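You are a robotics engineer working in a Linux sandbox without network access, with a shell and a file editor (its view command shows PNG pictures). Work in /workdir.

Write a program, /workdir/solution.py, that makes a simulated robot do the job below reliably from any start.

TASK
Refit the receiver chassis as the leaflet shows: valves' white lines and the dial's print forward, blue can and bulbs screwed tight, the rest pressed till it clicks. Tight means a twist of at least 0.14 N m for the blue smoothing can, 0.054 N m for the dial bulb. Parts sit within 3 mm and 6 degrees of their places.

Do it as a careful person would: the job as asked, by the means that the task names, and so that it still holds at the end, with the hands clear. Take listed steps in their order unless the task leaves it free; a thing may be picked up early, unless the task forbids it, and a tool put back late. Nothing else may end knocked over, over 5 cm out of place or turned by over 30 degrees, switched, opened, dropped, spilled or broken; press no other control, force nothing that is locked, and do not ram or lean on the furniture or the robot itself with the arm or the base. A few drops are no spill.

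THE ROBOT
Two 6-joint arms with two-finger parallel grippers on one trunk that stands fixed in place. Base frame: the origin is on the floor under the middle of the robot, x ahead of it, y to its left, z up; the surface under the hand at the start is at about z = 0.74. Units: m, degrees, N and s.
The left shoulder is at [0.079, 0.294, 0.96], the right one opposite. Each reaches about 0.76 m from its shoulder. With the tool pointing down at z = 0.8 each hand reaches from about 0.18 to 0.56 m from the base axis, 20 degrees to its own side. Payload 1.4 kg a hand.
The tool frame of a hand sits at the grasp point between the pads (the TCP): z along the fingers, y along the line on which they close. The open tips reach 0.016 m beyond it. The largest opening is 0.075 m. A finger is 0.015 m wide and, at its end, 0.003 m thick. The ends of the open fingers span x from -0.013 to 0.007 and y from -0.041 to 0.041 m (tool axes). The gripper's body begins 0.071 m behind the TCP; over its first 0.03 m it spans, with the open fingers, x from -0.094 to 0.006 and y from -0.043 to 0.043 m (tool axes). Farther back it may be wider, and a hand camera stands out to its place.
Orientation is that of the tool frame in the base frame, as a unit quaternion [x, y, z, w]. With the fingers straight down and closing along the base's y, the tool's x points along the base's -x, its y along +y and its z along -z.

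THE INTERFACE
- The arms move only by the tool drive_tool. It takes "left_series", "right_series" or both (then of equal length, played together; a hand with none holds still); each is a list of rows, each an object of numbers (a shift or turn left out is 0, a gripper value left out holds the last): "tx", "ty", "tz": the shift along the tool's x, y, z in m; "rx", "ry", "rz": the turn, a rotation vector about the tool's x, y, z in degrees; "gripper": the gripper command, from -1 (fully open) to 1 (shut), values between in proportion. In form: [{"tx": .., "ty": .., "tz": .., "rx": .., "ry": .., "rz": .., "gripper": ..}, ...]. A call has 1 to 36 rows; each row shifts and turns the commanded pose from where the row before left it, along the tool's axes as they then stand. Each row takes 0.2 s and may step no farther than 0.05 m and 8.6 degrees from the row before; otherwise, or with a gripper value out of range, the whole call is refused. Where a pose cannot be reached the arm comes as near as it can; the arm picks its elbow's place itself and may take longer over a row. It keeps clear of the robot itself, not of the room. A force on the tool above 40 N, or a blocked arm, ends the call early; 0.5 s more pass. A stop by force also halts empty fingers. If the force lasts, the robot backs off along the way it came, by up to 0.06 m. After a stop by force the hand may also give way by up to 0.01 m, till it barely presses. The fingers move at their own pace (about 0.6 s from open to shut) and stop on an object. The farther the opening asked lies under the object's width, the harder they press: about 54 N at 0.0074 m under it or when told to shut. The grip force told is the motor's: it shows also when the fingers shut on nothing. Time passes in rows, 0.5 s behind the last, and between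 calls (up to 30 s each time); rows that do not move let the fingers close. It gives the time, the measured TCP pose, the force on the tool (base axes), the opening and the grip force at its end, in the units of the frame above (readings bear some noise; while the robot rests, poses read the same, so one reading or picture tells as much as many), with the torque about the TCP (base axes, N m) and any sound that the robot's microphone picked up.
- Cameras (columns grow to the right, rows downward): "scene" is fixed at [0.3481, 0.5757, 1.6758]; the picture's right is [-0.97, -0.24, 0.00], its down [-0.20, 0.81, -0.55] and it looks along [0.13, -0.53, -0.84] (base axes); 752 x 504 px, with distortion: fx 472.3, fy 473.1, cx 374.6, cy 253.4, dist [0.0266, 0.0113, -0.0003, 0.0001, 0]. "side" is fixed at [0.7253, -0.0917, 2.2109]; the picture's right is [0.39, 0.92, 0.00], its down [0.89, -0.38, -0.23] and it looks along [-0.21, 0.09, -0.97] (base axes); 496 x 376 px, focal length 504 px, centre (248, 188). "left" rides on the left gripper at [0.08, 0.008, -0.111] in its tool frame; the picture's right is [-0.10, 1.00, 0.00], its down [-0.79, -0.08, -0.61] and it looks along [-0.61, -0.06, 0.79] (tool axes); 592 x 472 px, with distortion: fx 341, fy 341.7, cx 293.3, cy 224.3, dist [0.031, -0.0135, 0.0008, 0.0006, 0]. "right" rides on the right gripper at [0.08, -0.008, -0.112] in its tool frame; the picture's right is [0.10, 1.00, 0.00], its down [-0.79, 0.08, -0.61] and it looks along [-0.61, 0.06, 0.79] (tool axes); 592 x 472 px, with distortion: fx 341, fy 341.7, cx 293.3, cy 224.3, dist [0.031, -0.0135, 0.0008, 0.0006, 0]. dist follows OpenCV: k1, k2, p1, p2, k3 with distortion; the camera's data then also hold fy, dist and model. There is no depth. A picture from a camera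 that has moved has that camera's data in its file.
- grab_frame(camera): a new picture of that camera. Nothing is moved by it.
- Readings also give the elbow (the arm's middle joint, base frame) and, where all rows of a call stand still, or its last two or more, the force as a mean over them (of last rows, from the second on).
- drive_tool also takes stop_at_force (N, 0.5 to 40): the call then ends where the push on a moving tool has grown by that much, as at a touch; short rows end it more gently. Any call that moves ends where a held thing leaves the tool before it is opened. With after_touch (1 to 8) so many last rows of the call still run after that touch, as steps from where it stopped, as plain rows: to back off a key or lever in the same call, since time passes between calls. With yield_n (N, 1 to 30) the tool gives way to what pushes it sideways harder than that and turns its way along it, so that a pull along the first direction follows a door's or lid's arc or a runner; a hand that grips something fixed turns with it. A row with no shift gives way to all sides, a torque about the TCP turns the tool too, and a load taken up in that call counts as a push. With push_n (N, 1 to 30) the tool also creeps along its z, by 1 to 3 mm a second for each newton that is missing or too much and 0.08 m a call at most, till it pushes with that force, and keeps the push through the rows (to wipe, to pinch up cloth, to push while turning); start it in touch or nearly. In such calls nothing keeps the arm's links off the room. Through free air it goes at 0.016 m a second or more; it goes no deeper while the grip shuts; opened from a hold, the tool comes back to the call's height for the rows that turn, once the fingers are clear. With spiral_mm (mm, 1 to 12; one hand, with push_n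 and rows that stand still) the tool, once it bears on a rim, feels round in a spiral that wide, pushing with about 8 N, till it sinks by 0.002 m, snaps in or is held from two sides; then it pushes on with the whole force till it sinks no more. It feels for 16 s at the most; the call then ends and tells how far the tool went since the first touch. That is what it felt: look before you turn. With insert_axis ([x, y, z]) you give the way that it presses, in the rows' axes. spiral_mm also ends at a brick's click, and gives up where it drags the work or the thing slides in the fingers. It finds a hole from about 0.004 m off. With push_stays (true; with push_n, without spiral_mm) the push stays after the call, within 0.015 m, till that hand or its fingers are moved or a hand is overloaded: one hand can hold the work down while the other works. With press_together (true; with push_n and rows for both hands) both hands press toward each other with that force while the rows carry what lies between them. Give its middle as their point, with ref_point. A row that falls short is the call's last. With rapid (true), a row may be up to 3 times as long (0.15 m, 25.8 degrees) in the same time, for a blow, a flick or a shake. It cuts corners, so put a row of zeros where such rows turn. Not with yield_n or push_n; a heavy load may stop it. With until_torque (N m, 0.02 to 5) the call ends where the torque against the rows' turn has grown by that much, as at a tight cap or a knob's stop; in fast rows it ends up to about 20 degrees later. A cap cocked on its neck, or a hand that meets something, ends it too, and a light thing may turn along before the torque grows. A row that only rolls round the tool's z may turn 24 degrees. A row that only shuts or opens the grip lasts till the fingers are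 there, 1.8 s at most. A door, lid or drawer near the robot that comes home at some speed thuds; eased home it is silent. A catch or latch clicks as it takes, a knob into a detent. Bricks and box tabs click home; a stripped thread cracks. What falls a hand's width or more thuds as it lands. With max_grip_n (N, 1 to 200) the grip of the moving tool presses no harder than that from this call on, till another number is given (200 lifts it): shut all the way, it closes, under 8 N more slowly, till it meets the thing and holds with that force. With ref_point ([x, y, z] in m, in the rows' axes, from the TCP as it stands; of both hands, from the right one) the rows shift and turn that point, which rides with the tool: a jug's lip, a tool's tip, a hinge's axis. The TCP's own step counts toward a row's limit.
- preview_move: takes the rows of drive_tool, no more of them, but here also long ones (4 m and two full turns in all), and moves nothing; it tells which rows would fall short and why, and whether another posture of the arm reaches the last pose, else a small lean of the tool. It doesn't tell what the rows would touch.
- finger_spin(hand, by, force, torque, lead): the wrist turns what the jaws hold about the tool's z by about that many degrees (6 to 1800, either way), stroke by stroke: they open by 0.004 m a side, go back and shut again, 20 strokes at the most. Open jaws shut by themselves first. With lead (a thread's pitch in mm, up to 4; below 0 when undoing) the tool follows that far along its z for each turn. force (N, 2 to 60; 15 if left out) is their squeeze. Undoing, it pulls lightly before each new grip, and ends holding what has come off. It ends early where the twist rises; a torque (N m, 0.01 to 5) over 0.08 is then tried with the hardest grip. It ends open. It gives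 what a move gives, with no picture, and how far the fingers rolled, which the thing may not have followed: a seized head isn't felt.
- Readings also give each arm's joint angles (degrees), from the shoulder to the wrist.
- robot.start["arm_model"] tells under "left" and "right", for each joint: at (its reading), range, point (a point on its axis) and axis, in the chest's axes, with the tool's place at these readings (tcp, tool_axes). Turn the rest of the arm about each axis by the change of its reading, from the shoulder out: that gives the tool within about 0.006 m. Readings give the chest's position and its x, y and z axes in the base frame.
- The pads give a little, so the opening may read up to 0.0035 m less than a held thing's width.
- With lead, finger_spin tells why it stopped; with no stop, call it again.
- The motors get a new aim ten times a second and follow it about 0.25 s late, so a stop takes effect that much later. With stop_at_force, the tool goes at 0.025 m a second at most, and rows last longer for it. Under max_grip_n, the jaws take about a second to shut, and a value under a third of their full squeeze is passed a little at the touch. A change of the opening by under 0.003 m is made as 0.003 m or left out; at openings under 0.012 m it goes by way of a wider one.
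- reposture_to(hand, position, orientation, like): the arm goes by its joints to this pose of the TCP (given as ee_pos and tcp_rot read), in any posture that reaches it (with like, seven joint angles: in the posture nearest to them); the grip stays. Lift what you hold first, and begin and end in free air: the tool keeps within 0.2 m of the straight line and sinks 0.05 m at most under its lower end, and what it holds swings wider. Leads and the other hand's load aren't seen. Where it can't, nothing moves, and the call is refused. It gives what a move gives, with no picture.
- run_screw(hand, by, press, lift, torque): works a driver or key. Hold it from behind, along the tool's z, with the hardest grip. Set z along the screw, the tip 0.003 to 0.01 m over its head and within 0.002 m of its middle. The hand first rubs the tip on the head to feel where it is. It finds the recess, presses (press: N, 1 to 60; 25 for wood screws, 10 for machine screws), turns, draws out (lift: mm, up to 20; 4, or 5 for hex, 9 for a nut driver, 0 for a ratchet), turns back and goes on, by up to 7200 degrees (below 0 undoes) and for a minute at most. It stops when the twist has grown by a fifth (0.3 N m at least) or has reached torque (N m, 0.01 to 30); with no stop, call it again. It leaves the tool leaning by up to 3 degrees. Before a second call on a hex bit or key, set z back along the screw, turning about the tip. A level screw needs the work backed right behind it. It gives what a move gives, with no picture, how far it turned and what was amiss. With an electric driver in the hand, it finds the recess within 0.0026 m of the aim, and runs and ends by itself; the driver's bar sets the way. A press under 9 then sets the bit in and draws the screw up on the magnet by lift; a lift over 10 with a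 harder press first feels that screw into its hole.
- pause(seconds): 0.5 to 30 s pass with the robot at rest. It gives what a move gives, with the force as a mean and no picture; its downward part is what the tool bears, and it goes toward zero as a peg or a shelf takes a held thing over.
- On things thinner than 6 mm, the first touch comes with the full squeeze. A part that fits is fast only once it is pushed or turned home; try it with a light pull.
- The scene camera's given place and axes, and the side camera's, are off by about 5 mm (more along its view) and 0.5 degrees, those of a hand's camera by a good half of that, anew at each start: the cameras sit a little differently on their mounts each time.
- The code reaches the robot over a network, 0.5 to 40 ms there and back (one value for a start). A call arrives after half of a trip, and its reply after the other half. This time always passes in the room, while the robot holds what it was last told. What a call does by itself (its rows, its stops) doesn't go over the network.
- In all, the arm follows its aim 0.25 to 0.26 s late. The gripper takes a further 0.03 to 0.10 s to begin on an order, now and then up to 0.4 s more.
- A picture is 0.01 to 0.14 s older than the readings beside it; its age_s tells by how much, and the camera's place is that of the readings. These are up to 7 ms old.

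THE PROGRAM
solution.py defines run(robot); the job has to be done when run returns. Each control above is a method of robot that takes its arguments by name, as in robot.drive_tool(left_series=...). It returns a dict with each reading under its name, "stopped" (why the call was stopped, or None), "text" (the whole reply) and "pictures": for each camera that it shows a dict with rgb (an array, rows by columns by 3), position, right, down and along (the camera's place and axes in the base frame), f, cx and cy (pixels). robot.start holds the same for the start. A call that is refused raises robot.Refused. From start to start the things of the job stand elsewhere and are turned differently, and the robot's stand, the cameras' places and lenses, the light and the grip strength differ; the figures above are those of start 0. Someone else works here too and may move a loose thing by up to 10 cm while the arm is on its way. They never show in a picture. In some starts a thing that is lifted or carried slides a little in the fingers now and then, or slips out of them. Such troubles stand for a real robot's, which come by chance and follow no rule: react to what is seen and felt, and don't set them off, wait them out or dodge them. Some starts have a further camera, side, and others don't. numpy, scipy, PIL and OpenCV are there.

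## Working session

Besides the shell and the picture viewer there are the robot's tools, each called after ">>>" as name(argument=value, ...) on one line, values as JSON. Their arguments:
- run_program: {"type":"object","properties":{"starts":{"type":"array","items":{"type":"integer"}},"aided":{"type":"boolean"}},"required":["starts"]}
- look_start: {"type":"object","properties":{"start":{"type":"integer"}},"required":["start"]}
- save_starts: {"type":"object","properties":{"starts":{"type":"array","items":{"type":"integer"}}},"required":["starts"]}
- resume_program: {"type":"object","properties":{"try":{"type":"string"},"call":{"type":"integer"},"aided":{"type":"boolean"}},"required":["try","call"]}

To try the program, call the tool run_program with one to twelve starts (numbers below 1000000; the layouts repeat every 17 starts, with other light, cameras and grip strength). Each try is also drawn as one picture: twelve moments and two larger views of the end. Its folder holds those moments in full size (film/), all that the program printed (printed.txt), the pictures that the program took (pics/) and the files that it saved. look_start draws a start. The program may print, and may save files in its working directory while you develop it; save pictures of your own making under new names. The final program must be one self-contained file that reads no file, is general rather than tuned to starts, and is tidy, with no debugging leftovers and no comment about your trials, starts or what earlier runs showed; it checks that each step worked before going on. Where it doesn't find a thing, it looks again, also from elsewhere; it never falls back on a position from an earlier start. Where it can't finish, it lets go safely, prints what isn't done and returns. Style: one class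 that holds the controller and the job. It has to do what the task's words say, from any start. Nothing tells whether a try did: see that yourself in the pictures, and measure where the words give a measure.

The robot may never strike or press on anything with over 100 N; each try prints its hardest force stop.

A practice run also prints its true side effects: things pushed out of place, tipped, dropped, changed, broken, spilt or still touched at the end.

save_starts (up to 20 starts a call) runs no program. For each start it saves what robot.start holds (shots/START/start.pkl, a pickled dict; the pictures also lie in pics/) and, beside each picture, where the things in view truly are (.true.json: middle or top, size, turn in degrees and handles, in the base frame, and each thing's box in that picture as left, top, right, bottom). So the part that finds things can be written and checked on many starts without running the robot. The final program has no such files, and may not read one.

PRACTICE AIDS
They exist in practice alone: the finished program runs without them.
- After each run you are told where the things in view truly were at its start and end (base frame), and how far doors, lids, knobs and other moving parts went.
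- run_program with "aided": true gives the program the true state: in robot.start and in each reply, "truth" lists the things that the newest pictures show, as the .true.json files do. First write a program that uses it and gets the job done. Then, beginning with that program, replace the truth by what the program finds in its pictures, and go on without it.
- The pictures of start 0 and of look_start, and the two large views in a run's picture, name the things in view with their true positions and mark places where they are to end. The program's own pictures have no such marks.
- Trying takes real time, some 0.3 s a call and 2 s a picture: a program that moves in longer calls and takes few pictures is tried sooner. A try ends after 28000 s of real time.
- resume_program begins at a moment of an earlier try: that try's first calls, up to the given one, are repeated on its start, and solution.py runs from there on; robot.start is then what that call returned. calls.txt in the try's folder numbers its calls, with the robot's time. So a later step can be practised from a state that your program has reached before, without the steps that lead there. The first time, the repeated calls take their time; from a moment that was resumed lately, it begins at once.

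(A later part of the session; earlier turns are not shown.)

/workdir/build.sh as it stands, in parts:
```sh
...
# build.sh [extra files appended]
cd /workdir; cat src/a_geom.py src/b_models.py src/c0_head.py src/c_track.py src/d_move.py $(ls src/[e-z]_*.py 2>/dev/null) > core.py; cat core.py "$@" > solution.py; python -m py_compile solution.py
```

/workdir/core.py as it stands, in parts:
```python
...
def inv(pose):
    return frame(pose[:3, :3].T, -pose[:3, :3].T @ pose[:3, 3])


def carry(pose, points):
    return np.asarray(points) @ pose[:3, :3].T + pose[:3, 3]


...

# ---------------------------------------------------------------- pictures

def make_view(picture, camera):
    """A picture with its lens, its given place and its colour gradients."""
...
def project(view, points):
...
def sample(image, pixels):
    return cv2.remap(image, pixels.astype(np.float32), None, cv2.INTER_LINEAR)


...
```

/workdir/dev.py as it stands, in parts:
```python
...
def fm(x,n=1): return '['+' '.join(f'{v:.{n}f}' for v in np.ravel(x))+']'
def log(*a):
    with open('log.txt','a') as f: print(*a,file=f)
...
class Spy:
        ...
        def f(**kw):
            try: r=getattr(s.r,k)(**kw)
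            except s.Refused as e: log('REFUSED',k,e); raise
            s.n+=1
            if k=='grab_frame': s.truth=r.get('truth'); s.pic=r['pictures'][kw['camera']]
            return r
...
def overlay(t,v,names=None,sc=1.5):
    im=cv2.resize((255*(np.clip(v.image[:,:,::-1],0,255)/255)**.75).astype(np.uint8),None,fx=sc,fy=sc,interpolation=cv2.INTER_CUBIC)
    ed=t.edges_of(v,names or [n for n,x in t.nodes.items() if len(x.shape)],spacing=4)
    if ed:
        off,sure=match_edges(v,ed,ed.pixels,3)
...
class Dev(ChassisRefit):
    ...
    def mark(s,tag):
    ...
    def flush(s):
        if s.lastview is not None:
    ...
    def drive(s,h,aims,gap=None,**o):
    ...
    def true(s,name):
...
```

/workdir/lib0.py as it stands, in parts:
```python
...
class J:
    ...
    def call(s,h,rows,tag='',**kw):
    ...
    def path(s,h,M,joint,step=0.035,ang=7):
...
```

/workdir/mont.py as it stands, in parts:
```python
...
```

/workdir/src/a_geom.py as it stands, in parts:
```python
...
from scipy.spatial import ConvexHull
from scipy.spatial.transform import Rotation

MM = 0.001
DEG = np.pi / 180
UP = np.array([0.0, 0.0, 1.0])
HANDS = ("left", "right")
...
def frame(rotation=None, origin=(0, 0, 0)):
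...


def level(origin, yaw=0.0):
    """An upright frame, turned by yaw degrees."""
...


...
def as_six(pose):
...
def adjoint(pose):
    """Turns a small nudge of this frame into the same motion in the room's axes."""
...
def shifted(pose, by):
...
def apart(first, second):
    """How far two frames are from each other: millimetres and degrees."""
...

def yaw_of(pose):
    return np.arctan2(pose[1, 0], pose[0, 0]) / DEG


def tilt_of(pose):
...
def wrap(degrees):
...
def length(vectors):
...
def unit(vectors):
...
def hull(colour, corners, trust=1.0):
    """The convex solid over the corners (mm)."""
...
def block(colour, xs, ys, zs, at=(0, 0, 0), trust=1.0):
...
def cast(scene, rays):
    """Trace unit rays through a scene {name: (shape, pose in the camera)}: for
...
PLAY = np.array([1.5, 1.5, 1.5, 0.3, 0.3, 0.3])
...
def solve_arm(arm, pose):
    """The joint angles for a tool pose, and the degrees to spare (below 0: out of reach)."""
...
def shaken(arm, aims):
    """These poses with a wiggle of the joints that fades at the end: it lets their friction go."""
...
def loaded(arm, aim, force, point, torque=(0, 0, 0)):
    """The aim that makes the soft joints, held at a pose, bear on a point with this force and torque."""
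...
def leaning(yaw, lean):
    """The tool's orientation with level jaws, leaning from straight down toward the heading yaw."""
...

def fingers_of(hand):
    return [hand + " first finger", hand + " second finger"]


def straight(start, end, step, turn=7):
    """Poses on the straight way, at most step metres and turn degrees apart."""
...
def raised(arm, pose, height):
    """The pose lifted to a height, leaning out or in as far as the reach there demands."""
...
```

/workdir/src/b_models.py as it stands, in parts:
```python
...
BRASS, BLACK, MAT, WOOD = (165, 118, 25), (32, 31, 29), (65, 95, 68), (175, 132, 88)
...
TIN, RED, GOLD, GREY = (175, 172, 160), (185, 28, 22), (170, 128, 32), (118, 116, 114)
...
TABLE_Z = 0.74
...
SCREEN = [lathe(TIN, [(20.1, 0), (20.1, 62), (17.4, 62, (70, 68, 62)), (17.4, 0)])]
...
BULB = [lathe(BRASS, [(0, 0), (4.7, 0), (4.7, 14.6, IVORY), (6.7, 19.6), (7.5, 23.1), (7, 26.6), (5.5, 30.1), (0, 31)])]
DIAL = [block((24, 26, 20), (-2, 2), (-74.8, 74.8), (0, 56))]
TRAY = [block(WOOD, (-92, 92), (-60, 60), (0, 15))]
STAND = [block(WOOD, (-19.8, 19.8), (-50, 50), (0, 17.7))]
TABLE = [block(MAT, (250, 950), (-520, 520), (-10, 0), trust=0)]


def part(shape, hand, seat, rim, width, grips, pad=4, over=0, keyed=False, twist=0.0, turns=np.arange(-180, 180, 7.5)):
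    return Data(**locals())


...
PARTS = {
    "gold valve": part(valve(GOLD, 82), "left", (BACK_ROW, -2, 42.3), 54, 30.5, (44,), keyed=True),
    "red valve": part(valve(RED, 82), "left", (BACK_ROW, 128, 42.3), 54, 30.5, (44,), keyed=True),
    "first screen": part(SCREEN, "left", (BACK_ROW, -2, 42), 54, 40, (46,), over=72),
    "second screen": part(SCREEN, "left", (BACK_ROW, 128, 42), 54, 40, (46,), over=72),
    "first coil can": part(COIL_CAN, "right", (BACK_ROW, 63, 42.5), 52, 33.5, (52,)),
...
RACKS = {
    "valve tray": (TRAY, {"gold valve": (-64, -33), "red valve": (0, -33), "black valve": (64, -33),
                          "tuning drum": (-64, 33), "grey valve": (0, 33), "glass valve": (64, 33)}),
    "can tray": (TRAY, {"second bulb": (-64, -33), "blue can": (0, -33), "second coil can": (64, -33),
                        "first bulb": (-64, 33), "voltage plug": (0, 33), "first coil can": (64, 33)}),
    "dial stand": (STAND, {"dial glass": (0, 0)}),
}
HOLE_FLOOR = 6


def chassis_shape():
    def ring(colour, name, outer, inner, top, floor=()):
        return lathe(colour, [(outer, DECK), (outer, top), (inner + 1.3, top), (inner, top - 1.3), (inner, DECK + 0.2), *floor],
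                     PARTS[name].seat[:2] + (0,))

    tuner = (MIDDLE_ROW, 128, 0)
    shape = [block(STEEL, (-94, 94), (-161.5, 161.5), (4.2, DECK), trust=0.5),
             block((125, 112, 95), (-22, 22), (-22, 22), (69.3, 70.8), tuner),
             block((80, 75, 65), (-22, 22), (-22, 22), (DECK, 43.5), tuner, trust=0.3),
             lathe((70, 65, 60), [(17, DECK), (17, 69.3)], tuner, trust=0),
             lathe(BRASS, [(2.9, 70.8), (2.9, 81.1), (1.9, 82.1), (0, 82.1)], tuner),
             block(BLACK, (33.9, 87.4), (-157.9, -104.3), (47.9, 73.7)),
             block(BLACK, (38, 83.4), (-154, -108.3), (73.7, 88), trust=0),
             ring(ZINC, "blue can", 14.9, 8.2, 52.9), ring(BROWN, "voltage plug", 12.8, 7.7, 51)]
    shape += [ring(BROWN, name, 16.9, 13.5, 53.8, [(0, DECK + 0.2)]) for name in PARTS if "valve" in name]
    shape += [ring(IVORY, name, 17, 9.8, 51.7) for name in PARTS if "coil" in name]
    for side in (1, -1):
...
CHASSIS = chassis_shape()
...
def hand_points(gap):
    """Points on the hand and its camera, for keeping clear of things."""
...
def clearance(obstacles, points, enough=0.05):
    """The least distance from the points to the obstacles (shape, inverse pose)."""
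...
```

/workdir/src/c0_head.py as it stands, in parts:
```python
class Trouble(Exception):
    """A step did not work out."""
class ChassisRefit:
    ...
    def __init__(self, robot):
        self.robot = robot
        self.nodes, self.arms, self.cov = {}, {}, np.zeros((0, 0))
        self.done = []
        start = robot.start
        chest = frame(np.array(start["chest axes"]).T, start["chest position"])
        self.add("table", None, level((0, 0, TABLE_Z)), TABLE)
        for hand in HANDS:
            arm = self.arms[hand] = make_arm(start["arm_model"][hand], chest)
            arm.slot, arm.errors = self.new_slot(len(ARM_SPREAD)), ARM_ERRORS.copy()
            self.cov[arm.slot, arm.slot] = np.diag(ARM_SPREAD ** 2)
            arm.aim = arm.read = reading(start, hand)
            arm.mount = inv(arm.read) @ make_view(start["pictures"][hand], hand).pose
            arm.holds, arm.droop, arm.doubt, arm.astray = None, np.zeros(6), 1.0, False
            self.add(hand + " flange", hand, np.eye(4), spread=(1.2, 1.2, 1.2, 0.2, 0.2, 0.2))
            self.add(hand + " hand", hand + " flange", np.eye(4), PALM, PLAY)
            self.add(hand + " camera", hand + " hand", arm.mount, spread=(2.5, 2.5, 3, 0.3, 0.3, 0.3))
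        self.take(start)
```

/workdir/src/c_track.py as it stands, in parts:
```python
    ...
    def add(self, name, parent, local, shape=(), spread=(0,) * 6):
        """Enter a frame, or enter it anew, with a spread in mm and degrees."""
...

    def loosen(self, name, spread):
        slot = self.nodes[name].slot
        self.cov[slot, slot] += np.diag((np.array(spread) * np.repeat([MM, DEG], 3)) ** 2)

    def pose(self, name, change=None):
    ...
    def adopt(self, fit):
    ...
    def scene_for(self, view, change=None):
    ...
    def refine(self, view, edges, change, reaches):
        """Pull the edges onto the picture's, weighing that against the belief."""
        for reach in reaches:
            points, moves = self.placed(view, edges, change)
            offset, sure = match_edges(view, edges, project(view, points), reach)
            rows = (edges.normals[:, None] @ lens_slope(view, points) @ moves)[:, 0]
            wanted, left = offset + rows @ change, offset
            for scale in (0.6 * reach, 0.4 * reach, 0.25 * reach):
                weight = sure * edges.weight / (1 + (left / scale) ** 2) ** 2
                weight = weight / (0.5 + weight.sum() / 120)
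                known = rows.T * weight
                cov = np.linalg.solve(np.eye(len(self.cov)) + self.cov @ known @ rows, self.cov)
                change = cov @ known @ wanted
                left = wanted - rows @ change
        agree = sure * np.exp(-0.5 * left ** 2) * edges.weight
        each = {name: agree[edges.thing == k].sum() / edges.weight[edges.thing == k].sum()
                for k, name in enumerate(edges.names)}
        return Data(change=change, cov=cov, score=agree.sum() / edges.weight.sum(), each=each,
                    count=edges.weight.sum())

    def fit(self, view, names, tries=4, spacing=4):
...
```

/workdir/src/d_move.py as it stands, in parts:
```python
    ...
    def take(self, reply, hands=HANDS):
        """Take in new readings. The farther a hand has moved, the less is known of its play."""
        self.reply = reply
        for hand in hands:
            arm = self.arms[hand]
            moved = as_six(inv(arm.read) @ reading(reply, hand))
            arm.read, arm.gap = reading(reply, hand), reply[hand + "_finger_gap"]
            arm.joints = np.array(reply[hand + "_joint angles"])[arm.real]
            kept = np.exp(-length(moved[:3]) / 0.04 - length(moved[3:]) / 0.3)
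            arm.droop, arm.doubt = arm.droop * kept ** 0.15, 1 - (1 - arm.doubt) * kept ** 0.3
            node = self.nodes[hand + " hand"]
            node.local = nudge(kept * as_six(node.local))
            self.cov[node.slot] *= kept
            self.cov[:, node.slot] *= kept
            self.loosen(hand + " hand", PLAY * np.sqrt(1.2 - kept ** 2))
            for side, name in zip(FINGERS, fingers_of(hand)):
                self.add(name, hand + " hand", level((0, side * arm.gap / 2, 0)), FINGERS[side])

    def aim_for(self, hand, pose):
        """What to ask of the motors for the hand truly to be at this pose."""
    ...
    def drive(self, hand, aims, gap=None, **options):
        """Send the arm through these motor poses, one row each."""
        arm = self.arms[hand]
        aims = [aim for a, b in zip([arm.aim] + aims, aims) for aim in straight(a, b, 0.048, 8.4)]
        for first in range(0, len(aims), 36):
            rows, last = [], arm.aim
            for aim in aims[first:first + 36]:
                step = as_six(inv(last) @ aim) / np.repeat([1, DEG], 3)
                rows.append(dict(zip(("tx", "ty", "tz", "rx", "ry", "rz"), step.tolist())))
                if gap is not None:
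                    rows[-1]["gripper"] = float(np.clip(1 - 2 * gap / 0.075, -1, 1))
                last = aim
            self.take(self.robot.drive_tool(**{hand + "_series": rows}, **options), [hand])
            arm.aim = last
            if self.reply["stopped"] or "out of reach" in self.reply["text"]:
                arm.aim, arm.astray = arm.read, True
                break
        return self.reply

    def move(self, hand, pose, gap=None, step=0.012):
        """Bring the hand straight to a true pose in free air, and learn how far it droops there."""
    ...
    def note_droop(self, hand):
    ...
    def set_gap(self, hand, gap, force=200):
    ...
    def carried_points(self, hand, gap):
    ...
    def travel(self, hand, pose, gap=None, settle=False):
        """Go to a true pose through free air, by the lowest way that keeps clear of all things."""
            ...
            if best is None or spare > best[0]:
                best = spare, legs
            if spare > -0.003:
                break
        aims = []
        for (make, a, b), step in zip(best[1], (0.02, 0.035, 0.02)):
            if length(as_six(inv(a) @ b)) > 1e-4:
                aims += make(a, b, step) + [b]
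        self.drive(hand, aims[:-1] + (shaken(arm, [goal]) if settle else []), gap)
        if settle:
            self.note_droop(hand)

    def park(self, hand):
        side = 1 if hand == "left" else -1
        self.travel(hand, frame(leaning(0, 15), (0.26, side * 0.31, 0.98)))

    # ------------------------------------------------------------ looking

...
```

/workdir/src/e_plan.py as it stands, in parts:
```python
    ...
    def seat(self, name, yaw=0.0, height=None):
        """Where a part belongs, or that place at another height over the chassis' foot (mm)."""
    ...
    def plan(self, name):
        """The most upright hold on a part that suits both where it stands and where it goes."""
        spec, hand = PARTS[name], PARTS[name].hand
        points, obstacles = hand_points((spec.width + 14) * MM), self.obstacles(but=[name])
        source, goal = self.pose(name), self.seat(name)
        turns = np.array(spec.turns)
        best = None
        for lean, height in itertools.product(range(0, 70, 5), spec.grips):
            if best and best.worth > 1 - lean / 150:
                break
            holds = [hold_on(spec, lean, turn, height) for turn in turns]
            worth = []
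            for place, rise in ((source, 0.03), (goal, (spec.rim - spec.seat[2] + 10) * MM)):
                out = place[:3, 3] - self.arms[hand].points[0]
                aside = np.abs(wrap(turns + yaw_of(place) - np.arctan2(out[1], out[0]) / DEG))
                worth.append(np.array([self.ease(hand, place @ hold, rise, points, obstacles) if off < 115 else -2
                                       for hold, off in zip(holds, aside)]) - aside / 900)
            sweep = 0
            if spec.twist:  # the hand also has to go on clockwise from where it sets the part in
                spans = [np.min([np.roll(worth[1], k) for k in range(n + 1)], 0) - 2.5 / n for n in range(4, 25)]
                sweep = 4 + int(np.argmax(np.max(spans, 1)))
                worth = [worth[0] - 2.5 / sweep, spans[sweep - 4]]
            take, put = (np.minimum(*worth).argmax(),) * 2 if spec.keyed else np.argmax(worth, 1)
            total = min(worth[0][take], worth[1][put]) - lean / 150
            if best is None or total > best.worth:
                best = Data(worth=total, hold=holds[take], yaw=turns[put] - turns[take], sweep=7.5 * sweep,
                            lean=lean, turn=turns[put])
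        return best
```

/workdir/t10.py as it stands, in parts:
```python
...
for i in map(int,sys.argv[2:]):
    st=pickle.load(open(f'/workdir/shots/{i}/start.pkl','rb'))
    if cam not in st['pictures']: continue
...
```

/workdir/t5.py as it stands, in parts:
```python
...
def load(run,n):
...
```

View /workdir/v/m2.png

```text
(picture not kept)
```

```bash
cd /workdir && cat > t9.py <<'E'
from t5 import *
ims=[]
for i in (0,3,8,12,14,7):
    st=pickle.load(open(f'/workdir/shots/{i}/start.pkl','rb')); v=make_view(st['pictures']['scene'],'scene')
    z=np.arange(1.2,.65,-.002); y=np.arange(-.25,-.85,-.002)
    P=np.stack([1.02+0*z[:,None]+0*y,0*z[:,None]+y,z[:,None]+0*y],-1)
    im=np.clip(1.6*sample(v.image,project(v,carry(inv(v.pose),P)))[:,:,::-1],0,255).astype(np.uint8).copy()
    for k in (-.4,-.5,-.6,-.7): cv2.line(im,(int((-.25-k)*500),0),(int((-.25-k)*500),30),(0,255,255)); cv2.putText(im,f'{k}',(int((-.25-k)*500)-20,42),0,.4,(0,255,255))
    ims.append(im)
cv2.imwrite('v/m2.png',np.hstack(ims))
E
python t9.py; python mont.py v/m1.png 4 0.9 0 shots/{0,2,3,5}/pics/000_side.png; python -c "
import cv2,numpy as np
a=cv2.imread('v/m1.png');b=cv2.imread('v/m2.png');w=min(a.shape[1],b.shape[1]);cv2.imwrite('v/m1.png',np.vstack([a[:,:w],b[:,:w]]))"
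```

```text
(no output)
```

View /workdir/v/m1.png

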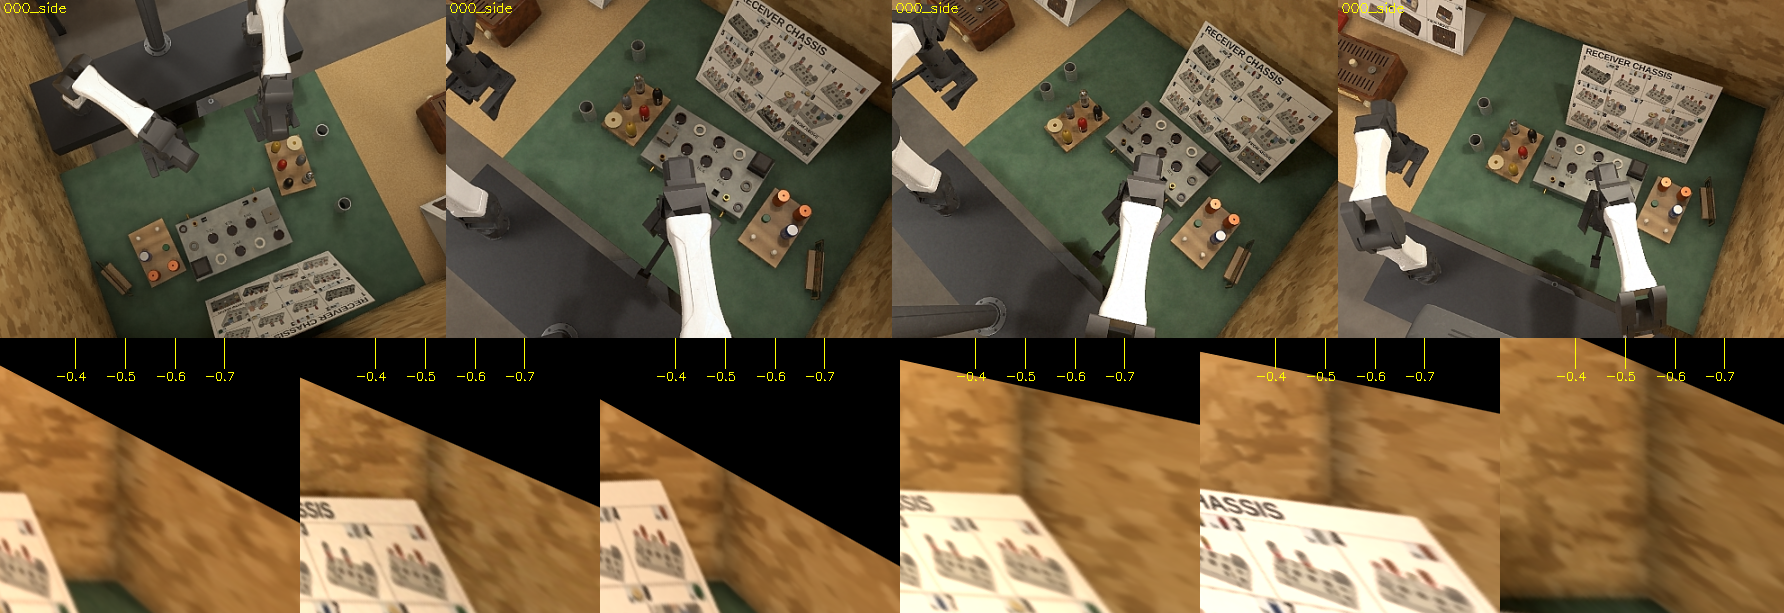

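```bash
cd /workdir && python - <<'E'
p='src/b_models.py'; s=open(p).read()
s=s.replace('''DIAL = [block((24, 26, 20), (-2, 2), (-74.8, 74.8), (0, 56))]''','''DIAL = [block((24, 26, 20), (-2, 2), (-74.8, 74.8), (0, 56)), block(RED, (-2.4, -2.2), (-2, 2), (2, 54)),
        *(block(GOLD, (-2.2, -2), (y - 0.9, y + 0.9), (2.4, 53.6), trust=0.5) for y in (-70.3, 70.3)),
        *(block(GOLD, (-2.2, -2), (-69.4, 69.4), (z - 0.9, z + 0.9), trust=0.3) for z in (3.3, 52.7))]''')
s=s.replace('''TABLE = [block(MAT, (250, 950), (-520, 520), (-10, 0), trust=0)]''','''LEAFLET = [hull((205, 190, 165), [(x, y, z) for y in (-212, 212) for x, z in ((0, 2), (3, 0), (146, 262), (149, 260))], 0.3)]
BENCH = [block(MAT, (-400, 400), (-480, 480), (-1, 0), trust=0.15),
         block(WOOD, (-700, 420), (-520, -490), (0, 700), trust=0)]''')
s=s.replace('''def part(shape, hand, seat, rim, width, grips, pad=4, over=0, keyed=False, twist=0.0, turns=np.arange(-180, 180, 7.5)):
    return''','''def part(shape, hand, seat, rim, width, grips, pad=4, over=0, keyed=False, twist=0.0, turns=np.arange(-180, 180, 7.5)):
    opening = (width + 14) * MM
    return''')
s=s.replace('''HOLE_FLOOR = 6
''','''HOLE_FLOOR = 6


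def fixture(shape, hands, xs, ys, yaws=(0, -22, 22)):
    return Data(shape=shape, hands=hands, places=[level((x, y, TABLE_Z), yaw) for yaw in yaws for y in ys for x in xs])


# What stands on the bench, which hands look at it, and the middles of the fields in which it is sought.
FIELD = (35, 35, 0, 0, 0, 4)
FIXTURES = {
    "chassis": fixture(CHASSIS, HANDS, (0.57, 0.39, 0.75), (0, -0.18, 0.18)),
    "leaflet": fixture(LEAFLET, (), (0.75,), (0, -0.18, 0.18)),
    "valve tray": fixture(TRAY, ("left",), (0.52, 0.34, 0.7), (0.2, 0.38)),
    "first screen": fixture(SCREEN, ("left",), (0.52, 0.34, 0.7), (0.38, 0.2, 0.02), (0,)),
    "second screen": fixture(SCREEN, ("left",), (0.52, 0.34, 0.7), (0.38, 0.2, 0.02), (0,)),
    "can tray": fixture(TRAY, ("right",), (0.52, 0.34, 0.7), (-0.2, -0.38)),
    "dial stand": fixture(STAND, ("right",), (0.52, 0.34, 0.7), (-0.38, -0.2), range(-135, -20, 22)),
}
''')
open(p,'w').write(s)

p='src/c0_head.py'; s=open(p).read()
s=s.replace('''        self.done = []
''','''        self.done, self.unread, self.sounds = [], set(), ""
''').replace('''        self.add("table", None, level((0, 0, TABLE_Z)), TABLE)
''','''        self.add("bench", None, level((0.6, 0, TABLE_Z)), BENCH, (10, 10, 0, 0, 0, 0.5))
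        self.fixed = [camera for camera in ("scene", "side") if camera in start["pictures"]]
        for camera in self.fixed:
            view = make_view(start["pictures"][camera], camera)
            self.add(view.camera, None, view.pose, spread=(4, 4, 7, 0.4, 0.4, 0.4))
''')
open(p,'w').write(s)

p='src/c_track.py'; s=open(p).read()
s=s.replace('''    def loosen(self, name, spread):
        slot = self.nodes[name].slot
        self.cov[slot, slot] += np.diag((np.array(spread) * np.repeat([MM, DEG], 3)) ** 2)
''','''    def loosen(self, name, spread, axes=np.eye(4)):
        """Doubt a frame by so many mm and degrees more, along and about the given axes."""
        slot, root = self.nodes[name].slot, adjoint(axes) * spread * np.repeat([MM, DEG], 3)
        self.cov[slot, slot] += root @ root.T
''')
s=s.replace('''        each = {name: agree[edges.thing == k].sum() / edges.weight[edges.thing == k].sum()
                for k, name in enumerate(edges.names)}
        return Data(change=change, cov=cov, score=agree.sum() / edges.weight.sum(), each=each,
                    count=edges.weight.sum())
''','''        counts = np.bincount(edges.thing, edges.weight)
        return Data(change=change, cov=cov, score=agree.sum() / counts.sum(), count=counts.sum(),
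                    each=dict(zip(edges.names, np.bincount(edges.thing, agree) / counts)),
                    counts=dict(zip(edges.names, counts)))
''')
open(p,'w').write(s)

p='src/d_move.py'; s=open(p).read()
s=s.replace('''        self.reply = reply
''','''        self.reply, self.sounds = reply, self.sounds + str(reply.get("heard", ""))
''')
s=s[:s.index('    # ------------------------------------------------------------ looking')]
open(p,'w').write(s)

p='src/e_plan.py'; s=open(p).read()
s=s.replace('hand_points((spec.width + 14) * MM)','hand_points(spec.opening)').replace('((source, 0.03), (goal, (spec.rim - spec.seat[2] + 10) * MM))','((source, 0.04), (goal, (spec.rim + spec.over - spec.seat[2] + 10) * MM))')
s=s.replace('''            sweep = 0
''','''            if "valve" in name:  # its line should stay in sight of the hand's camera
                worth = [value - np.maximum(np.abs(turns) - 45, 0) / 150 for value in worth]
            sweep = 0
''')
open(p,'w').write(s.lstrip('\n').join(['\n','']))
E
mv src/e_plan.py src/g_plan.py; mv src/f_work.py src/h_work.py
cat > src/e_look.py <<'E'
    # ------------------------------------------------------------ looking

    def picture(self, camera):
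        view = make_view(self.robot.grab_frame(camera=camera)["pictures"][camera], camera)
        if camera in HANDS:
            self.arms[camera].read = view.pose @ inv(self.arms[camera].mount)
        return view

    def standing(self):
        """The things that are on the bench, not in a hand."""
        return [name for name, node in self.nodes.items()
                if len(node.shape) and not (node.parent or "").startswith(HANDS)]

    def update(self, view, names, least=0.3, **options):
        """Fit the things to the picture and believe the result if it is good."""
        fit = self.fit(view, names, **options)
        if fit is None or fit.score < least:
            return None
        self.adopt(fit)
        return fit

    def trial(self, view, names, doubted, spread, axes=np.eye(4)):
        """The fit that results if one frame is doubted more; the belief stays as it is."""
        kept = self.cov.copy()
        self.loosen(doubted, spread, axes)
        fit, self.cov = self.fit(view, names), kept
        return fit

    def follow(self, view, name):
        """Find a held part again: as it sat in the fingers, or slid if that fits clearly better."""
        firm = self.fit(view, [name])
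        slid = self.trial(view, [name], name, (4, 0.3, 4, 1, 7, 1), inv(self.nodes[name].local))
        view.slid = bool(firm and slid and slid.score > max(firm.score + 0.08, 0.35))
        fit = slid if view.slid else firm
        if fit and fit.score > 0.25:
            self.adopt(fit)
            view.seen[name] = fit.score

    def look(self, hand):
        """Take a picture with a hand's camera and bring the belief up to it."""
        view = self.picture(hand)
        self.update(view, fingers_of(hand), 0.45)
        things = [name for name in self.standing() if name not in ("bench", "leaflet")]
        fit = self.fit(view, things)
        if fit and fit.score < 0.45:
            fit = self.trial(view, things, hand + " hand", 3 * PLAY)
        view.seen, view.slid = {}, False
        if fit and fit.score > 0.35:
            self.adopt(fit)
            view.seen = fit.each
        for arm in self.arms.values():
            if arm.holds:
                self.follow(view, arm.holds)
        return view

    def face(self, hand, point, swing=0):
        """Look at a point with a hand's camera, from swing degrees aside of the arm's own way there."""
        arm, other = self.arms[hand], other_than(hand)
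        heading = heading_of(point - arm.points[0]) + swing
        obstacles, points = self.obstacles(), self.carried_points(hand, 0.075)
        avoid = carry(self.pose(other + " hand"), self.carried_points(other, self.arms[other].gap))[::4]
        best = None
        for lean, far in itertools.product(range(5, 60, 10), np.arange(0.26, 0.5, 0.04)):
            sight = carry(arm.mount, far * unit(np.array([0, -0.3, 1])))
            pose = frame(leaning(heading, lean), point) @ level(-sight)
            own = carry(pose, points)
            worth = min(1, solve_arm(arm, pose)[1] / 10, (own[:, 2].min() - TABLE_Z - 0.1) / 0.03,
                        clearance(obstacles, own) / 0.035, (cdist(own[::4], avoid).min() - 0.06) / 0.06)
            worth -= abs(lean - 25) / 200 + far
            if best is None or worth > best[0]:
                best = worth, pose
        self.travel(hand, best[1], None if arm.holds else 0.075, settle=True)
        return self.look(hand)
E
cat > src/f_find.py <<'E'

    # ------------------------------------------------------------ finding things

    def group(self, name):
        """A thing and what stands in it."""
        return [name] + [child for child, node in self.nodes.items() if node.parent == name]

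    def seek(self, view, name, places):
        """Search the picture for a thing in the fields around these places; True if it is found."""
        node, kept = self.nodes[name], self.cov.copy()
        best = Data(worth=1.9, fit=None)
        for place in places:
            self.add(name, None, place, node.shape, FIELD)
            fit = self.fit(view, self.group(name), spacing=3)
            if fit and fit.score > 0.4 and (fit.score - 0.25) * fit.count ** 0.5 > best.worth:
                best = Data(worth=(fit.score - 0.25) * fit.count ** 0.5, fit=fit, node=self.nodes[name])
                if fit.score > 0.58 and best.worth > 4:
                    break
        self.nodes[name], self.cov = best.node if best.fit else node, kept
        if best.fit:
            self.adopt(best.fit)
            self.loosen(name, (2, 2, 0, 0, 0, 1))
        return best.fit is not None

    def inspect(self, hand, name, swing=0):
        """Look closely at where a thing is believed to be; True if it is there."""
        if name == "dial stand":
            swing -= 35
        view = self.face(hand, carry(self.pose(name), UP * 0.03), swing)
        if view.seen.get(name, 0) < 0.35 and not self.seek(view, name, [self.pose(name)]):
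            return False
        for valve_name in self.unread & set(self.group(name)):
            self.read_line(view, valve_name)
        return True

    def sweep(self, hand, name):
        """Search the bench for a thing with a hand's camera, field by field."""
        places = FIXTURES[name].places
        for middle in dict.fromkeys(tuple(place[:3, 3]) for place in places):
            near = [place for place in places if tuple(place[:3, 3]) == middle]
            if self.seek(self.face(hand, np.array(middle)), name, near) and self.inspect(hand, name):
                return
        raise Trouble(f"the {name} is nowhere to be seen")

    def overview(self):
        """Pictures of the fixed cameras, with the arms out of the way."""
        for hand in HANDS:
            self.park(hand)
        return [self.picture(camera) for camera in self.fixed]

    def survey(self):
        """Find everything from afar, then from near by, which also shows each arm's errors."""
        views = self.overview()
        for view in views:
            self.update(view, ["bench"])
        found = {}
        for name, spec in FIXTURES.items():
            self.add(name, None, NOWHERE, spec.shape)
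            for child, hole in RACKS.get(name, {}).items():
                shape = PARTS[child].shape
                if "valve" in child:
                    shape = shape[:-2]
                    self.unread.add(child)
                self.add(child, name, level(np.r_[hole, HOLE_FLOOR] * MM), shape, (0.6, 0.6, 0, 0.5, 0.5, 0))
            found[name] = any(self.seek(view, name, spec.places) for view in views)
        for hand in HANDS[::-1]:
            self.park(other_than(hand))
            for name, spec in FIXTURES.items():
                if hand in spec.hands and not (found[name] and self.inspect(hand, name)):
                    self.sweep(hand, name)

    def read_line(self, view, name):
        """Turn a valve in the belief to where the picture shows its white line."""
        scene = self.scene_for(view)
        pose, node = scene[name][1], self.nodes[name]
        angles = np.arange(-180, 180, 2)
        out = -np.c_[np.cos(angles * DEG), np.sin(angles * DEG), 0 * angles]
        rings = [(13.1, 13), (13.1, 15)] + [(15.4, height) for height in (27, 28.5, 30, 38.5, 40, 41.5)]
        points = carry(pose, np.array([out * radius + UP * height for radius, height in rings]) * MM)
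        white = sample(view.image, project(view, points)).min(2)
        ridge = (white - np.maximum(np.roll(white, 6, 1), np.roll(white, -6, 1))) / (white + 20)
        shown = ((out @ unit(inv(pose)[:3, 3] * [1, 1, 0]) > 0.45)
                 & (cast(scene, unit(points[4]))[2] == list(scene).index(name)))
        score = np.where(shown, np.percentile(ridge, 30, axis=0), 0)
        if score.max() < 0.15:
            return
        best = angles[sum(np.roll(score, k) for k in range(-2, 3)).argmax()]
        if name in self.unread or abs(best) > 5:
            self.add(name, node.parent, node.local @ level((0, 0, 0), best), PARTS[name].shape, (1, 1, 0.3, 0.7, 0.7, 4))
            self.unread.discard(name)
E
cat > src/h_work.py <<'E'

    # ------------------------------------------------------------ taking a part

    def pick(self, name):
        """Take a part from where it stands; gives the grasp."""
        spec, hand = PARTS[name], PARTS[name].hand
        for swing in (0, 50, -50, 90, -90):
            if name in self.unread:
                self.read_line(self.expect(self.face(hand, carry(self.pose(name), UP * 0.03), swing), name), name)
        if name in self.unread:
            raise Trouble(f"the line on the {name} is not to be seen")
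        grasp = self.plan(name)
        above = self.pose(name) @ grasp.hold
        self.travel(hand, raised(self.arms[hand], above, max(above[2, 3] + 0.045, TABLE_Z + 0.11)), spec.opening, settle=True)
        self.expect(self.look(hand), name)
        for allowed in (1.2, 1.6, 2, 3):
            self.move(hand, self.pose(name) @ grasp.hold)
            self.expect(self.look(hand), name)
            if apart(self.pose(hand + " hand"), self.pose(name) @ grasp.hold)[0] < allowed * (2 - spec.pad / 10):
                break
        rack = self.nodes[name].parent
        self.grip(name)
        if rack:
            self.loosen(rack, (1.5, 1.5, 0, 0, 0, 1))
        self.move(hand, shifted(self.pose(hand + " hand"), UP * 0.028), step=0.005)
        view = self.look(hand)
        if "valve" in name:
            self.read_line(view, name)
        return grasp

    def expect(self, view, name):
        if view.seen.get(name, 0) < 0.25:
            raise Trouble(f"the {name} is not where it was")
        return view

    def grip(self, name, force=200):
        spec, hand = PARTS[name], PARTS[name].hand
        self.set_gap(hand, 0, force)
        local = inv(self.pose(hand + " hand")) @ self.pose(name)
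        local[1, 3] -= carry(local, UP * spec.grips[0] * MM)[1]
        self.add(name, hand + " hand", local, spec.shape, (0, 0, 0, 0, 0, 2 if "valve" in name else 0))
        self.loosen(name, (1, 0.7, 1, 1.5, 1.5, 1), inv(local))
        self.arms[hand].holds = name
        self.check_grip(hand)

    def check_grip(self, hand):
        arm = self.arms[hand]
        if arm.holds and arm.gap < 0.55 * PARTS[arm.holds].width * MM:
            name, arm.holds = arm.holds, None
            self.add(name, None, self.pose(name), PARTS[name].shape)
            raise Trouble(f"the {name} is not in the fingers")

    def release(self, name, yaw):
        """Open the fingers on a part that stands in its place on the chassis."""
        spec, hand = PARTS[name], PARTS[name].hand
        self.add(name, "chassis", inv(self.pose("chassis")) @ self.seat(name, yaw, self.height_of(name)), spec.shape,
                 (0.5, 0.5, 1.5, 1, 1, 2 if spec.keyed else 0))
        self.arms[hand].holds = None
        self.set_gap(hand, spec.opening)

    # ------------------------------------------------------------ fitting a part

    def carrying(self, name, pose):
        """The hand's pose that puts the held part at this pose."""
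        return pose @ inv(self.nodes[name].local)

    def off_seat(self, name):
        """Where a part's foot is against its place, in mm along the chassis' axes."""
        return carry(inv(self.seat(name)), self.pose(name)[:3, 3]) / MM

    def height_of(self, name):
        return PARTS[name].seat[2] + self.off_seat(name)[2]

    def second_look(self, name):
        """Let the other hand's camera tell what the holding hand's own cannot: how far off the part is."""
        other = other_than(PARTS[name].hand)
        self.loosen(name, (1.5, 0, 1.5, 0, 1.5, 0), inv(self.nodes[name].local))
        self.face(other, carry(self.pose(name), UP * 0.01), 15 if other == "left" else -15)
        self.park(other)

    def line_up(self, name, yaw, height, aside=(0, 0), slack=1):
        """Bring the held part's foot over its place, at this height."""
        hand = PARTS[name].hand
        for allowed in (0.7, 0.9, 1.2, 1.5, 2):
            self.move(hand, self.carrying(name, self.seat(name, 0, height) @ level(np.r_[aside, 0] * MM, yaw)))
            self.expect(self.look(hand), "chassis")
            if length(self.off_seat(name)[:2] - aside) < allowed * slack:
                break

    def pushes(self, name, base, forces):
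        """The aims that make the hand, standing at the motor pose base, push its part straight down."""
        foot = (base @ self.nodes[name].local)[:3, 3]
        return [loaded(self.arms[PARTS[name].hand], base, -UP * force, foot) for force in forces]

    def enter(self, name, yaw):
        """Carry the held part over and set it into its opening with a light push."""
        spec, hand = PARTS[name], PARTS[name].hand
        arm, aside = self.arms[hand], np.zeros(2)
        self.travel(hand, self.carrying(name, self.seat(name, yaw, spec.rim + spec.over + 16)), settle=True)
        if self.expect(self.look(hand), "chassis").slid or spec.shape is DIAL:
            self.second_look(name)
        if spec.over:
            self.line_up(name, yaw, spec.rim + spec.over - 8, slack=3)
        self.sounds = ""
        for attempt in range(6):
            self.line_up(name, yaw, spec.rim + 4, aside, 3 if spec.over else 1)
            base = shifted(arm.aim, -UP * (self.height_of(name) - spec.rim + 3) * MM)
            self.drive(hand, straight(arm.aim, base, 0.002) + [base] + shaken(arm, self.pushes(name, base, (0.5, 1, 2, 3))))
            self.look(hand)
            if self.height_of(name) < spec.rim - 1.2 or "snap" in self.sounds:
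                return
            aside = np.clip(aside - 0.6 * self.off_seat(name)[:2], -3, 3)
            if attempt % 2:
                self.second_look(name)
        raise Trouble(f"the {name} does not go into its place")

    def press(self, name, yaw):
        """Push the held part straight down, in ever firmer strokes, till it clicks."""
        hand = PARTS[name].hand
        base = self.aim_for(hand, self.carrying(name, self.seat(name, yaw)))
        for peak in (12, 18, 24, 30, 35):
            forces = np.r_[np.arange(3, peak, 3), [peak] * 3, np.arange(peak, 0, -3.5), 0.5]
            self.drive(hand, self.pushes(name, base, forces))
            if "snap" in self.sounds:
                break
        self.loosen(name, (1, 0, 1.5, 0, 1.5, 0), inv(self.nodes[name].local))
        self.look(hand)
        if "snap" not in self.sounds and self.off_seat(name)[2] > 2:
            raise Trouble(f"the {name} does not click home")

    def screw(self, name, grasp):
        """Turn the held part in, stroke by stroke, till it stands against more than the twist asked."""
        spec, hand = PARTS[name], PARTS[name].hand
        arm = self.arms[hand]
        self.set_gap(hand, 0, SCREW_GRIP)
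        for _ in range(int(1800 / grasp.sweep)):
            height = max(self.height_of(name), spec.seat[2])
            yaws = np.linspace(grasp.yaw, grasp.yaw - grasp.sweep, int(grasp.sweep / 6) + 2)
            way = [self.aim_for(hand, self.carrying(name, self.seat(name, yaw, height))) for yaw in yaws]
            gone = 0
            while gone < len(way):
                aims = [self.pushes(name, aim, [2])[0] for aim in way[gone:gone + (6 if height < spec.seat[2] + 2 else 36)]]
                gone += len(aims)
                twist = self.drive(hand, aims)[hand + "_ft_torque"][2]
                if twist > spec.twist + 0.07 and height < spec.seat[2] + 2.5:
                    return
            self.release(name, grasp.yaw)
            way = [self.aim_for(hand, self.seat(name, yaw, height - 0.6) @ grasp.hold) for yaw in yaws[::-1]]
            self.drive(hand, way[:-1] + shaken(arm, way[-1:]))
            self.note_droop(hand)
            self.look(hand)
            if apart(self.pose(hand + " hand"), self.pose(name) @ grasp.hold)[0] > 2:
                self.move(hand, self.pose(name) @ grasp.hold)
            self.grip(name, SCREW_GRIP)
        raise Trouble(f"the {name} does not get tight")

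    def leave(self, name, yaw):
        """Let go of a fitted part, draw back and see that it sits in its place."""
        hand = PARTS[name].hand
        self.release(name, yaw)
        self.loosen("chassis", (0.3, 0.3, 0, 0, 0, 0.1))
        self.move(hand, shifted(self.pose(hand + " hand"), UP * 0.03))
        self.look(hand)
        distance, angle = apart(self.pose(name), self.seat(name, yaw))
        if distance > 3 or angle > 6:
            raise Trouble(f"the {name} does not sit in its place")
E
cat > src/j_job.py <<'E'

    # ------------------------------------------------------------ the job

    def refit(self, name):
        spec = PARTS[name]
        self.park(other_than(spec.hand))
        grasp = self.pick(name)
        self.enter(name, grasp.yaw)
        if spec.twist:
            self.screw(name, grasp)
        else:
            self.press(name, grasp.yaw)
        self.leave(name, grasp.yaw)
        self.done.append(name)
E
python - <<'E'
import re
p='/workdir/src/a_geom.py'; s=open(p).read()
s=s.replace('from scipy.spatial.transform','from scipy.spatial.distance import cdist\nfrom scipy.spatial.transform')
s=s.replace('''def yaw_of(pose):
    return np.arctan2(pose[1, 0], pose[0, 0]) / DEG
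''','''def heading_of(vector):
    return np.arctan2(vector[1], vector[0]) / DEG


def yaw_of(pose):
    return heading_of(pose[:, 0])
''').replace('''def fingers_of(hand):''','''def other_than(hand):
    return HANDS[hand == HANDS[0]]


def fingers_of(hand):''')
open(p,'w').write(s)
p='/workdir/src/b_models.py'; s=open(p).read()
s=s.replace('''"valve tray": (TRAY, {"gold valve": (-64, -33), "red valve": (0, -33), "black valve": (64, -33),
                          "tuning drum": (-64, 33), "grey valve": (0, 33), "glass valve": (64, 33)}),
    "can tray": (TRAY, {"second bulb": (-64, -33), "blue can": (0, -33), "second coil can": (64, -33),
                        "first bulb": (-64, 33), "voltage plug": (0, 33), "first coil can": (64, 33)}),
    "dial stand": (STAND, {"dial glass": (0, 0)}),''','''"valve tray": {"gold valve": (-64, -33), "red valve": (0, -33), "black valve": (64, -33),
                   "tuning drum": (-64, 33), "grey valve": (0, 33), "glass valve": (64, 33)},
    "can tray": {"second bulb": (-64, -33), "blue can": (0, -33), "second coil can": (64, -33),
                 "first bulb": (-64, 33), "voltage plug": (0, 33), "first coil can": (64, 33)},
    "dial stand": {"dial glass": (0, 0)},''')
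s=s.replace('HOLE_FLOOR = 6\n','HOLE_FLOOR = 6\nSCREW_GRIP = 24  # N: the pads slip before a thread can strip\nNOWHERE = level((0, 0, -5))\n')
open(p,'w').write(s)
p='/workdir/src/g_plan.py'; s=open(p).read()
s=s.replace('''                out = place[:3, 3] - self.arms[hand].points[0]
                aside = np.abs(wrap(turns + yaw_of(place) - np.arctan2(out[1], out[0]) / DEG))''','''                aside = np.abs(wrap(turns + yaw_of(place) - heading_of(place[:3, 3] - self.arms[hand].points[0])))''')
open(p,'w').write(s)
p='/workdir/src/d_move.py'; s=open(p).read()
s=s.replace('''                arm.aim, arm.astray = arm.read, True
                break
        return''','''                arm.aim, arm.astray = arm.read, True
                break
        self.check_grip(hand)
        return''')
s=s.replace('''        side = 1 if hand == "left" else -1
        self.travel(hand, frame(leaning(0, 15), (0.26, side * 0.31, 0.98)))
''','''        rest = frame(leaning(0, 15), (0.26, 0.31 if hand == "left" else -0.31, 0.98))
        if apart(self.pose(hand + " hand"), rest)[0] > 40:
            self.travel(hand, rest)
''')
s=s.replace("self.drive(hand, aims[:-1] + (shaken(arm, [goal]) if settle else []), gap)","self.drive(hand, aims[:-1] + (shaken(arm, [goal]) if settle else []), gap)")
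open(p,'w').write(s)
E
cat > x1.py <<'E'
def seat_err(s,n,yaw=0): log('SEAT',n,fm(np.r_[s.off_seat(n),as_six(inv(s.seat(n,yaw))@s.pose(n))[3:]/DEG]))
def wrapm(name):
    def deco(f):
        g=getattr(Dev,name); setattr(Dev,name,lambda s,*a,**k:f(s,lambda:g(s,*a,**k),*a,**k))
    return deco
@wrapm('look')
def _(s,call,h):
    v=call(); n=s.arms['left'].holds or s.arms['right'].holds; c=getattr(s,'cur',None)
    if n: log(f'      p{s.robot.n}{h[0]} off',fm(s.off_seat(n)[:2]),'h %.1f tilt %.1f'%(s.height_of(n),tilt_of(s.pose(n))),'ch %.2f held %.2f'%(v.seen.get('chassis',0),v.seen.get(n,0)),'SLID' if v.slid else '')
    elif c: log(f'      p{s.robot.n}{h[0]} {c} %.2f'%v.seen.get(c,0),'in hand',fm(carry(inv(s.pose(h+' hand'))@s.pose(c),UP*PARTS[c].grips[0]*MM)*1000))
    if n: s.true(n)
    return v
@wrapm('plan')
def _(s,call,n):
    g=s.g=call(); log('PLAN',n,'lean',g.lean,'turn',g.turn,'yaw',g.yaw,'sweep',g.sweep,'ease %.2f'%(g.worth+g.lean/150)); return g
@wrapm('seek')
def _(s,call,v,n,places):
    r=call(); log('SEEK',n,v.camera,r,fm(s.pose(n)[:2,3]*1000,0),'%.1f'%yaw_of(s.pose(n))); return r
@wrapm('read_line')
def _(s,call,v,n):
    r=call(); log('LINE',n,n not in s.unread,'%.1f'%yaw_of(s.pose(n)),[t['yaw']+90 for t in s.robot.truth or [] if t['name']==n]); return r
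for _n in ('pick','enter','press','screw'):
    @wrapm(_n)
    def _(s,call,n,*a,_n=_n,**k):
        s.cur=n; s.mark(_n+' '+n); return call()
@wrapm('leave')
def _(s,call,n,yaw):
    try: return call()
    finally: log('LEFT',n,s.sounds); seat_err(s,n,yaw); s.true(n)
E
cat > x2.py <<'E'
def run(robot):
    s=Dev(robot)
    try:
        s.survey()
        for n in PARTS:
            try: s.refit(n)
            except Trouble as t:
                log('TROUBLE',t); print(n,t); h=PARTS[n].hand
                if s.arms[h].holds: s.release(n,0)
                s.move(h,shifted(s.pose(h+' hand'),UP*.04)); s.overview()
        s.overview()
    except Exception: log(traceback.format_exc()); print(traceback.format_exc()[-400:])
    s.flush()
E
sed -i 's/k=name.replace(.first .,..).replace(.second .,..).replace(.blue can.,.blue.); X=s.pose(name)/&/' dev.py
./build.sh dev.py x1.py x2.py; cat > t10.py <<'E'
from t5 import *
os.chdir('/tmp'); ims=[]
class Stop(Exception): pass
for i in map(int,sys.argv[1:]):
    st=pickle.load(open(f'/workdir/shots/{i}/start.pkl','rb'))
    if os.path.exists('log.txt'): os.remove('log.txt')
    s=Dev(Data(start=st,Refused=Exception)); t=time.time()
    vs=[make_view(st['pictures'][c],c) for c in s.fixed]; s.overview=lambda:vs
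    def park(h): raise Stop
    s.park=park
    try: s.survey()
    except Stop: pass
    print(i,f'{time.time()-t:.0f}s',[l[5:-1].replace(' camera','') for l in open('log.txt') if 'SEEK' in l]); ims.append(overlay(s,vs[0],s.standing(),1.2))
cv2.imwrite('/workdir/v/m1.png',np.hstack(ims[:2]))
E
python t10.py 1 3
```

```text
Traceback (most recent call last):
  File "/workdir/t10.py", line 1, in <module>
    from t5 import *
  File "/workdir/t5.py", line 1, in <module>
    exec(open('core.py').read()); exec(open('dev.py').read()); exec(open('x1.py').read())
    ~~~~^^^^^^^^^^^^^^^^^^^^^^^^
  File "<string>", line 547, in <module>
NameError: name 'CHASSIS' is not defined
```

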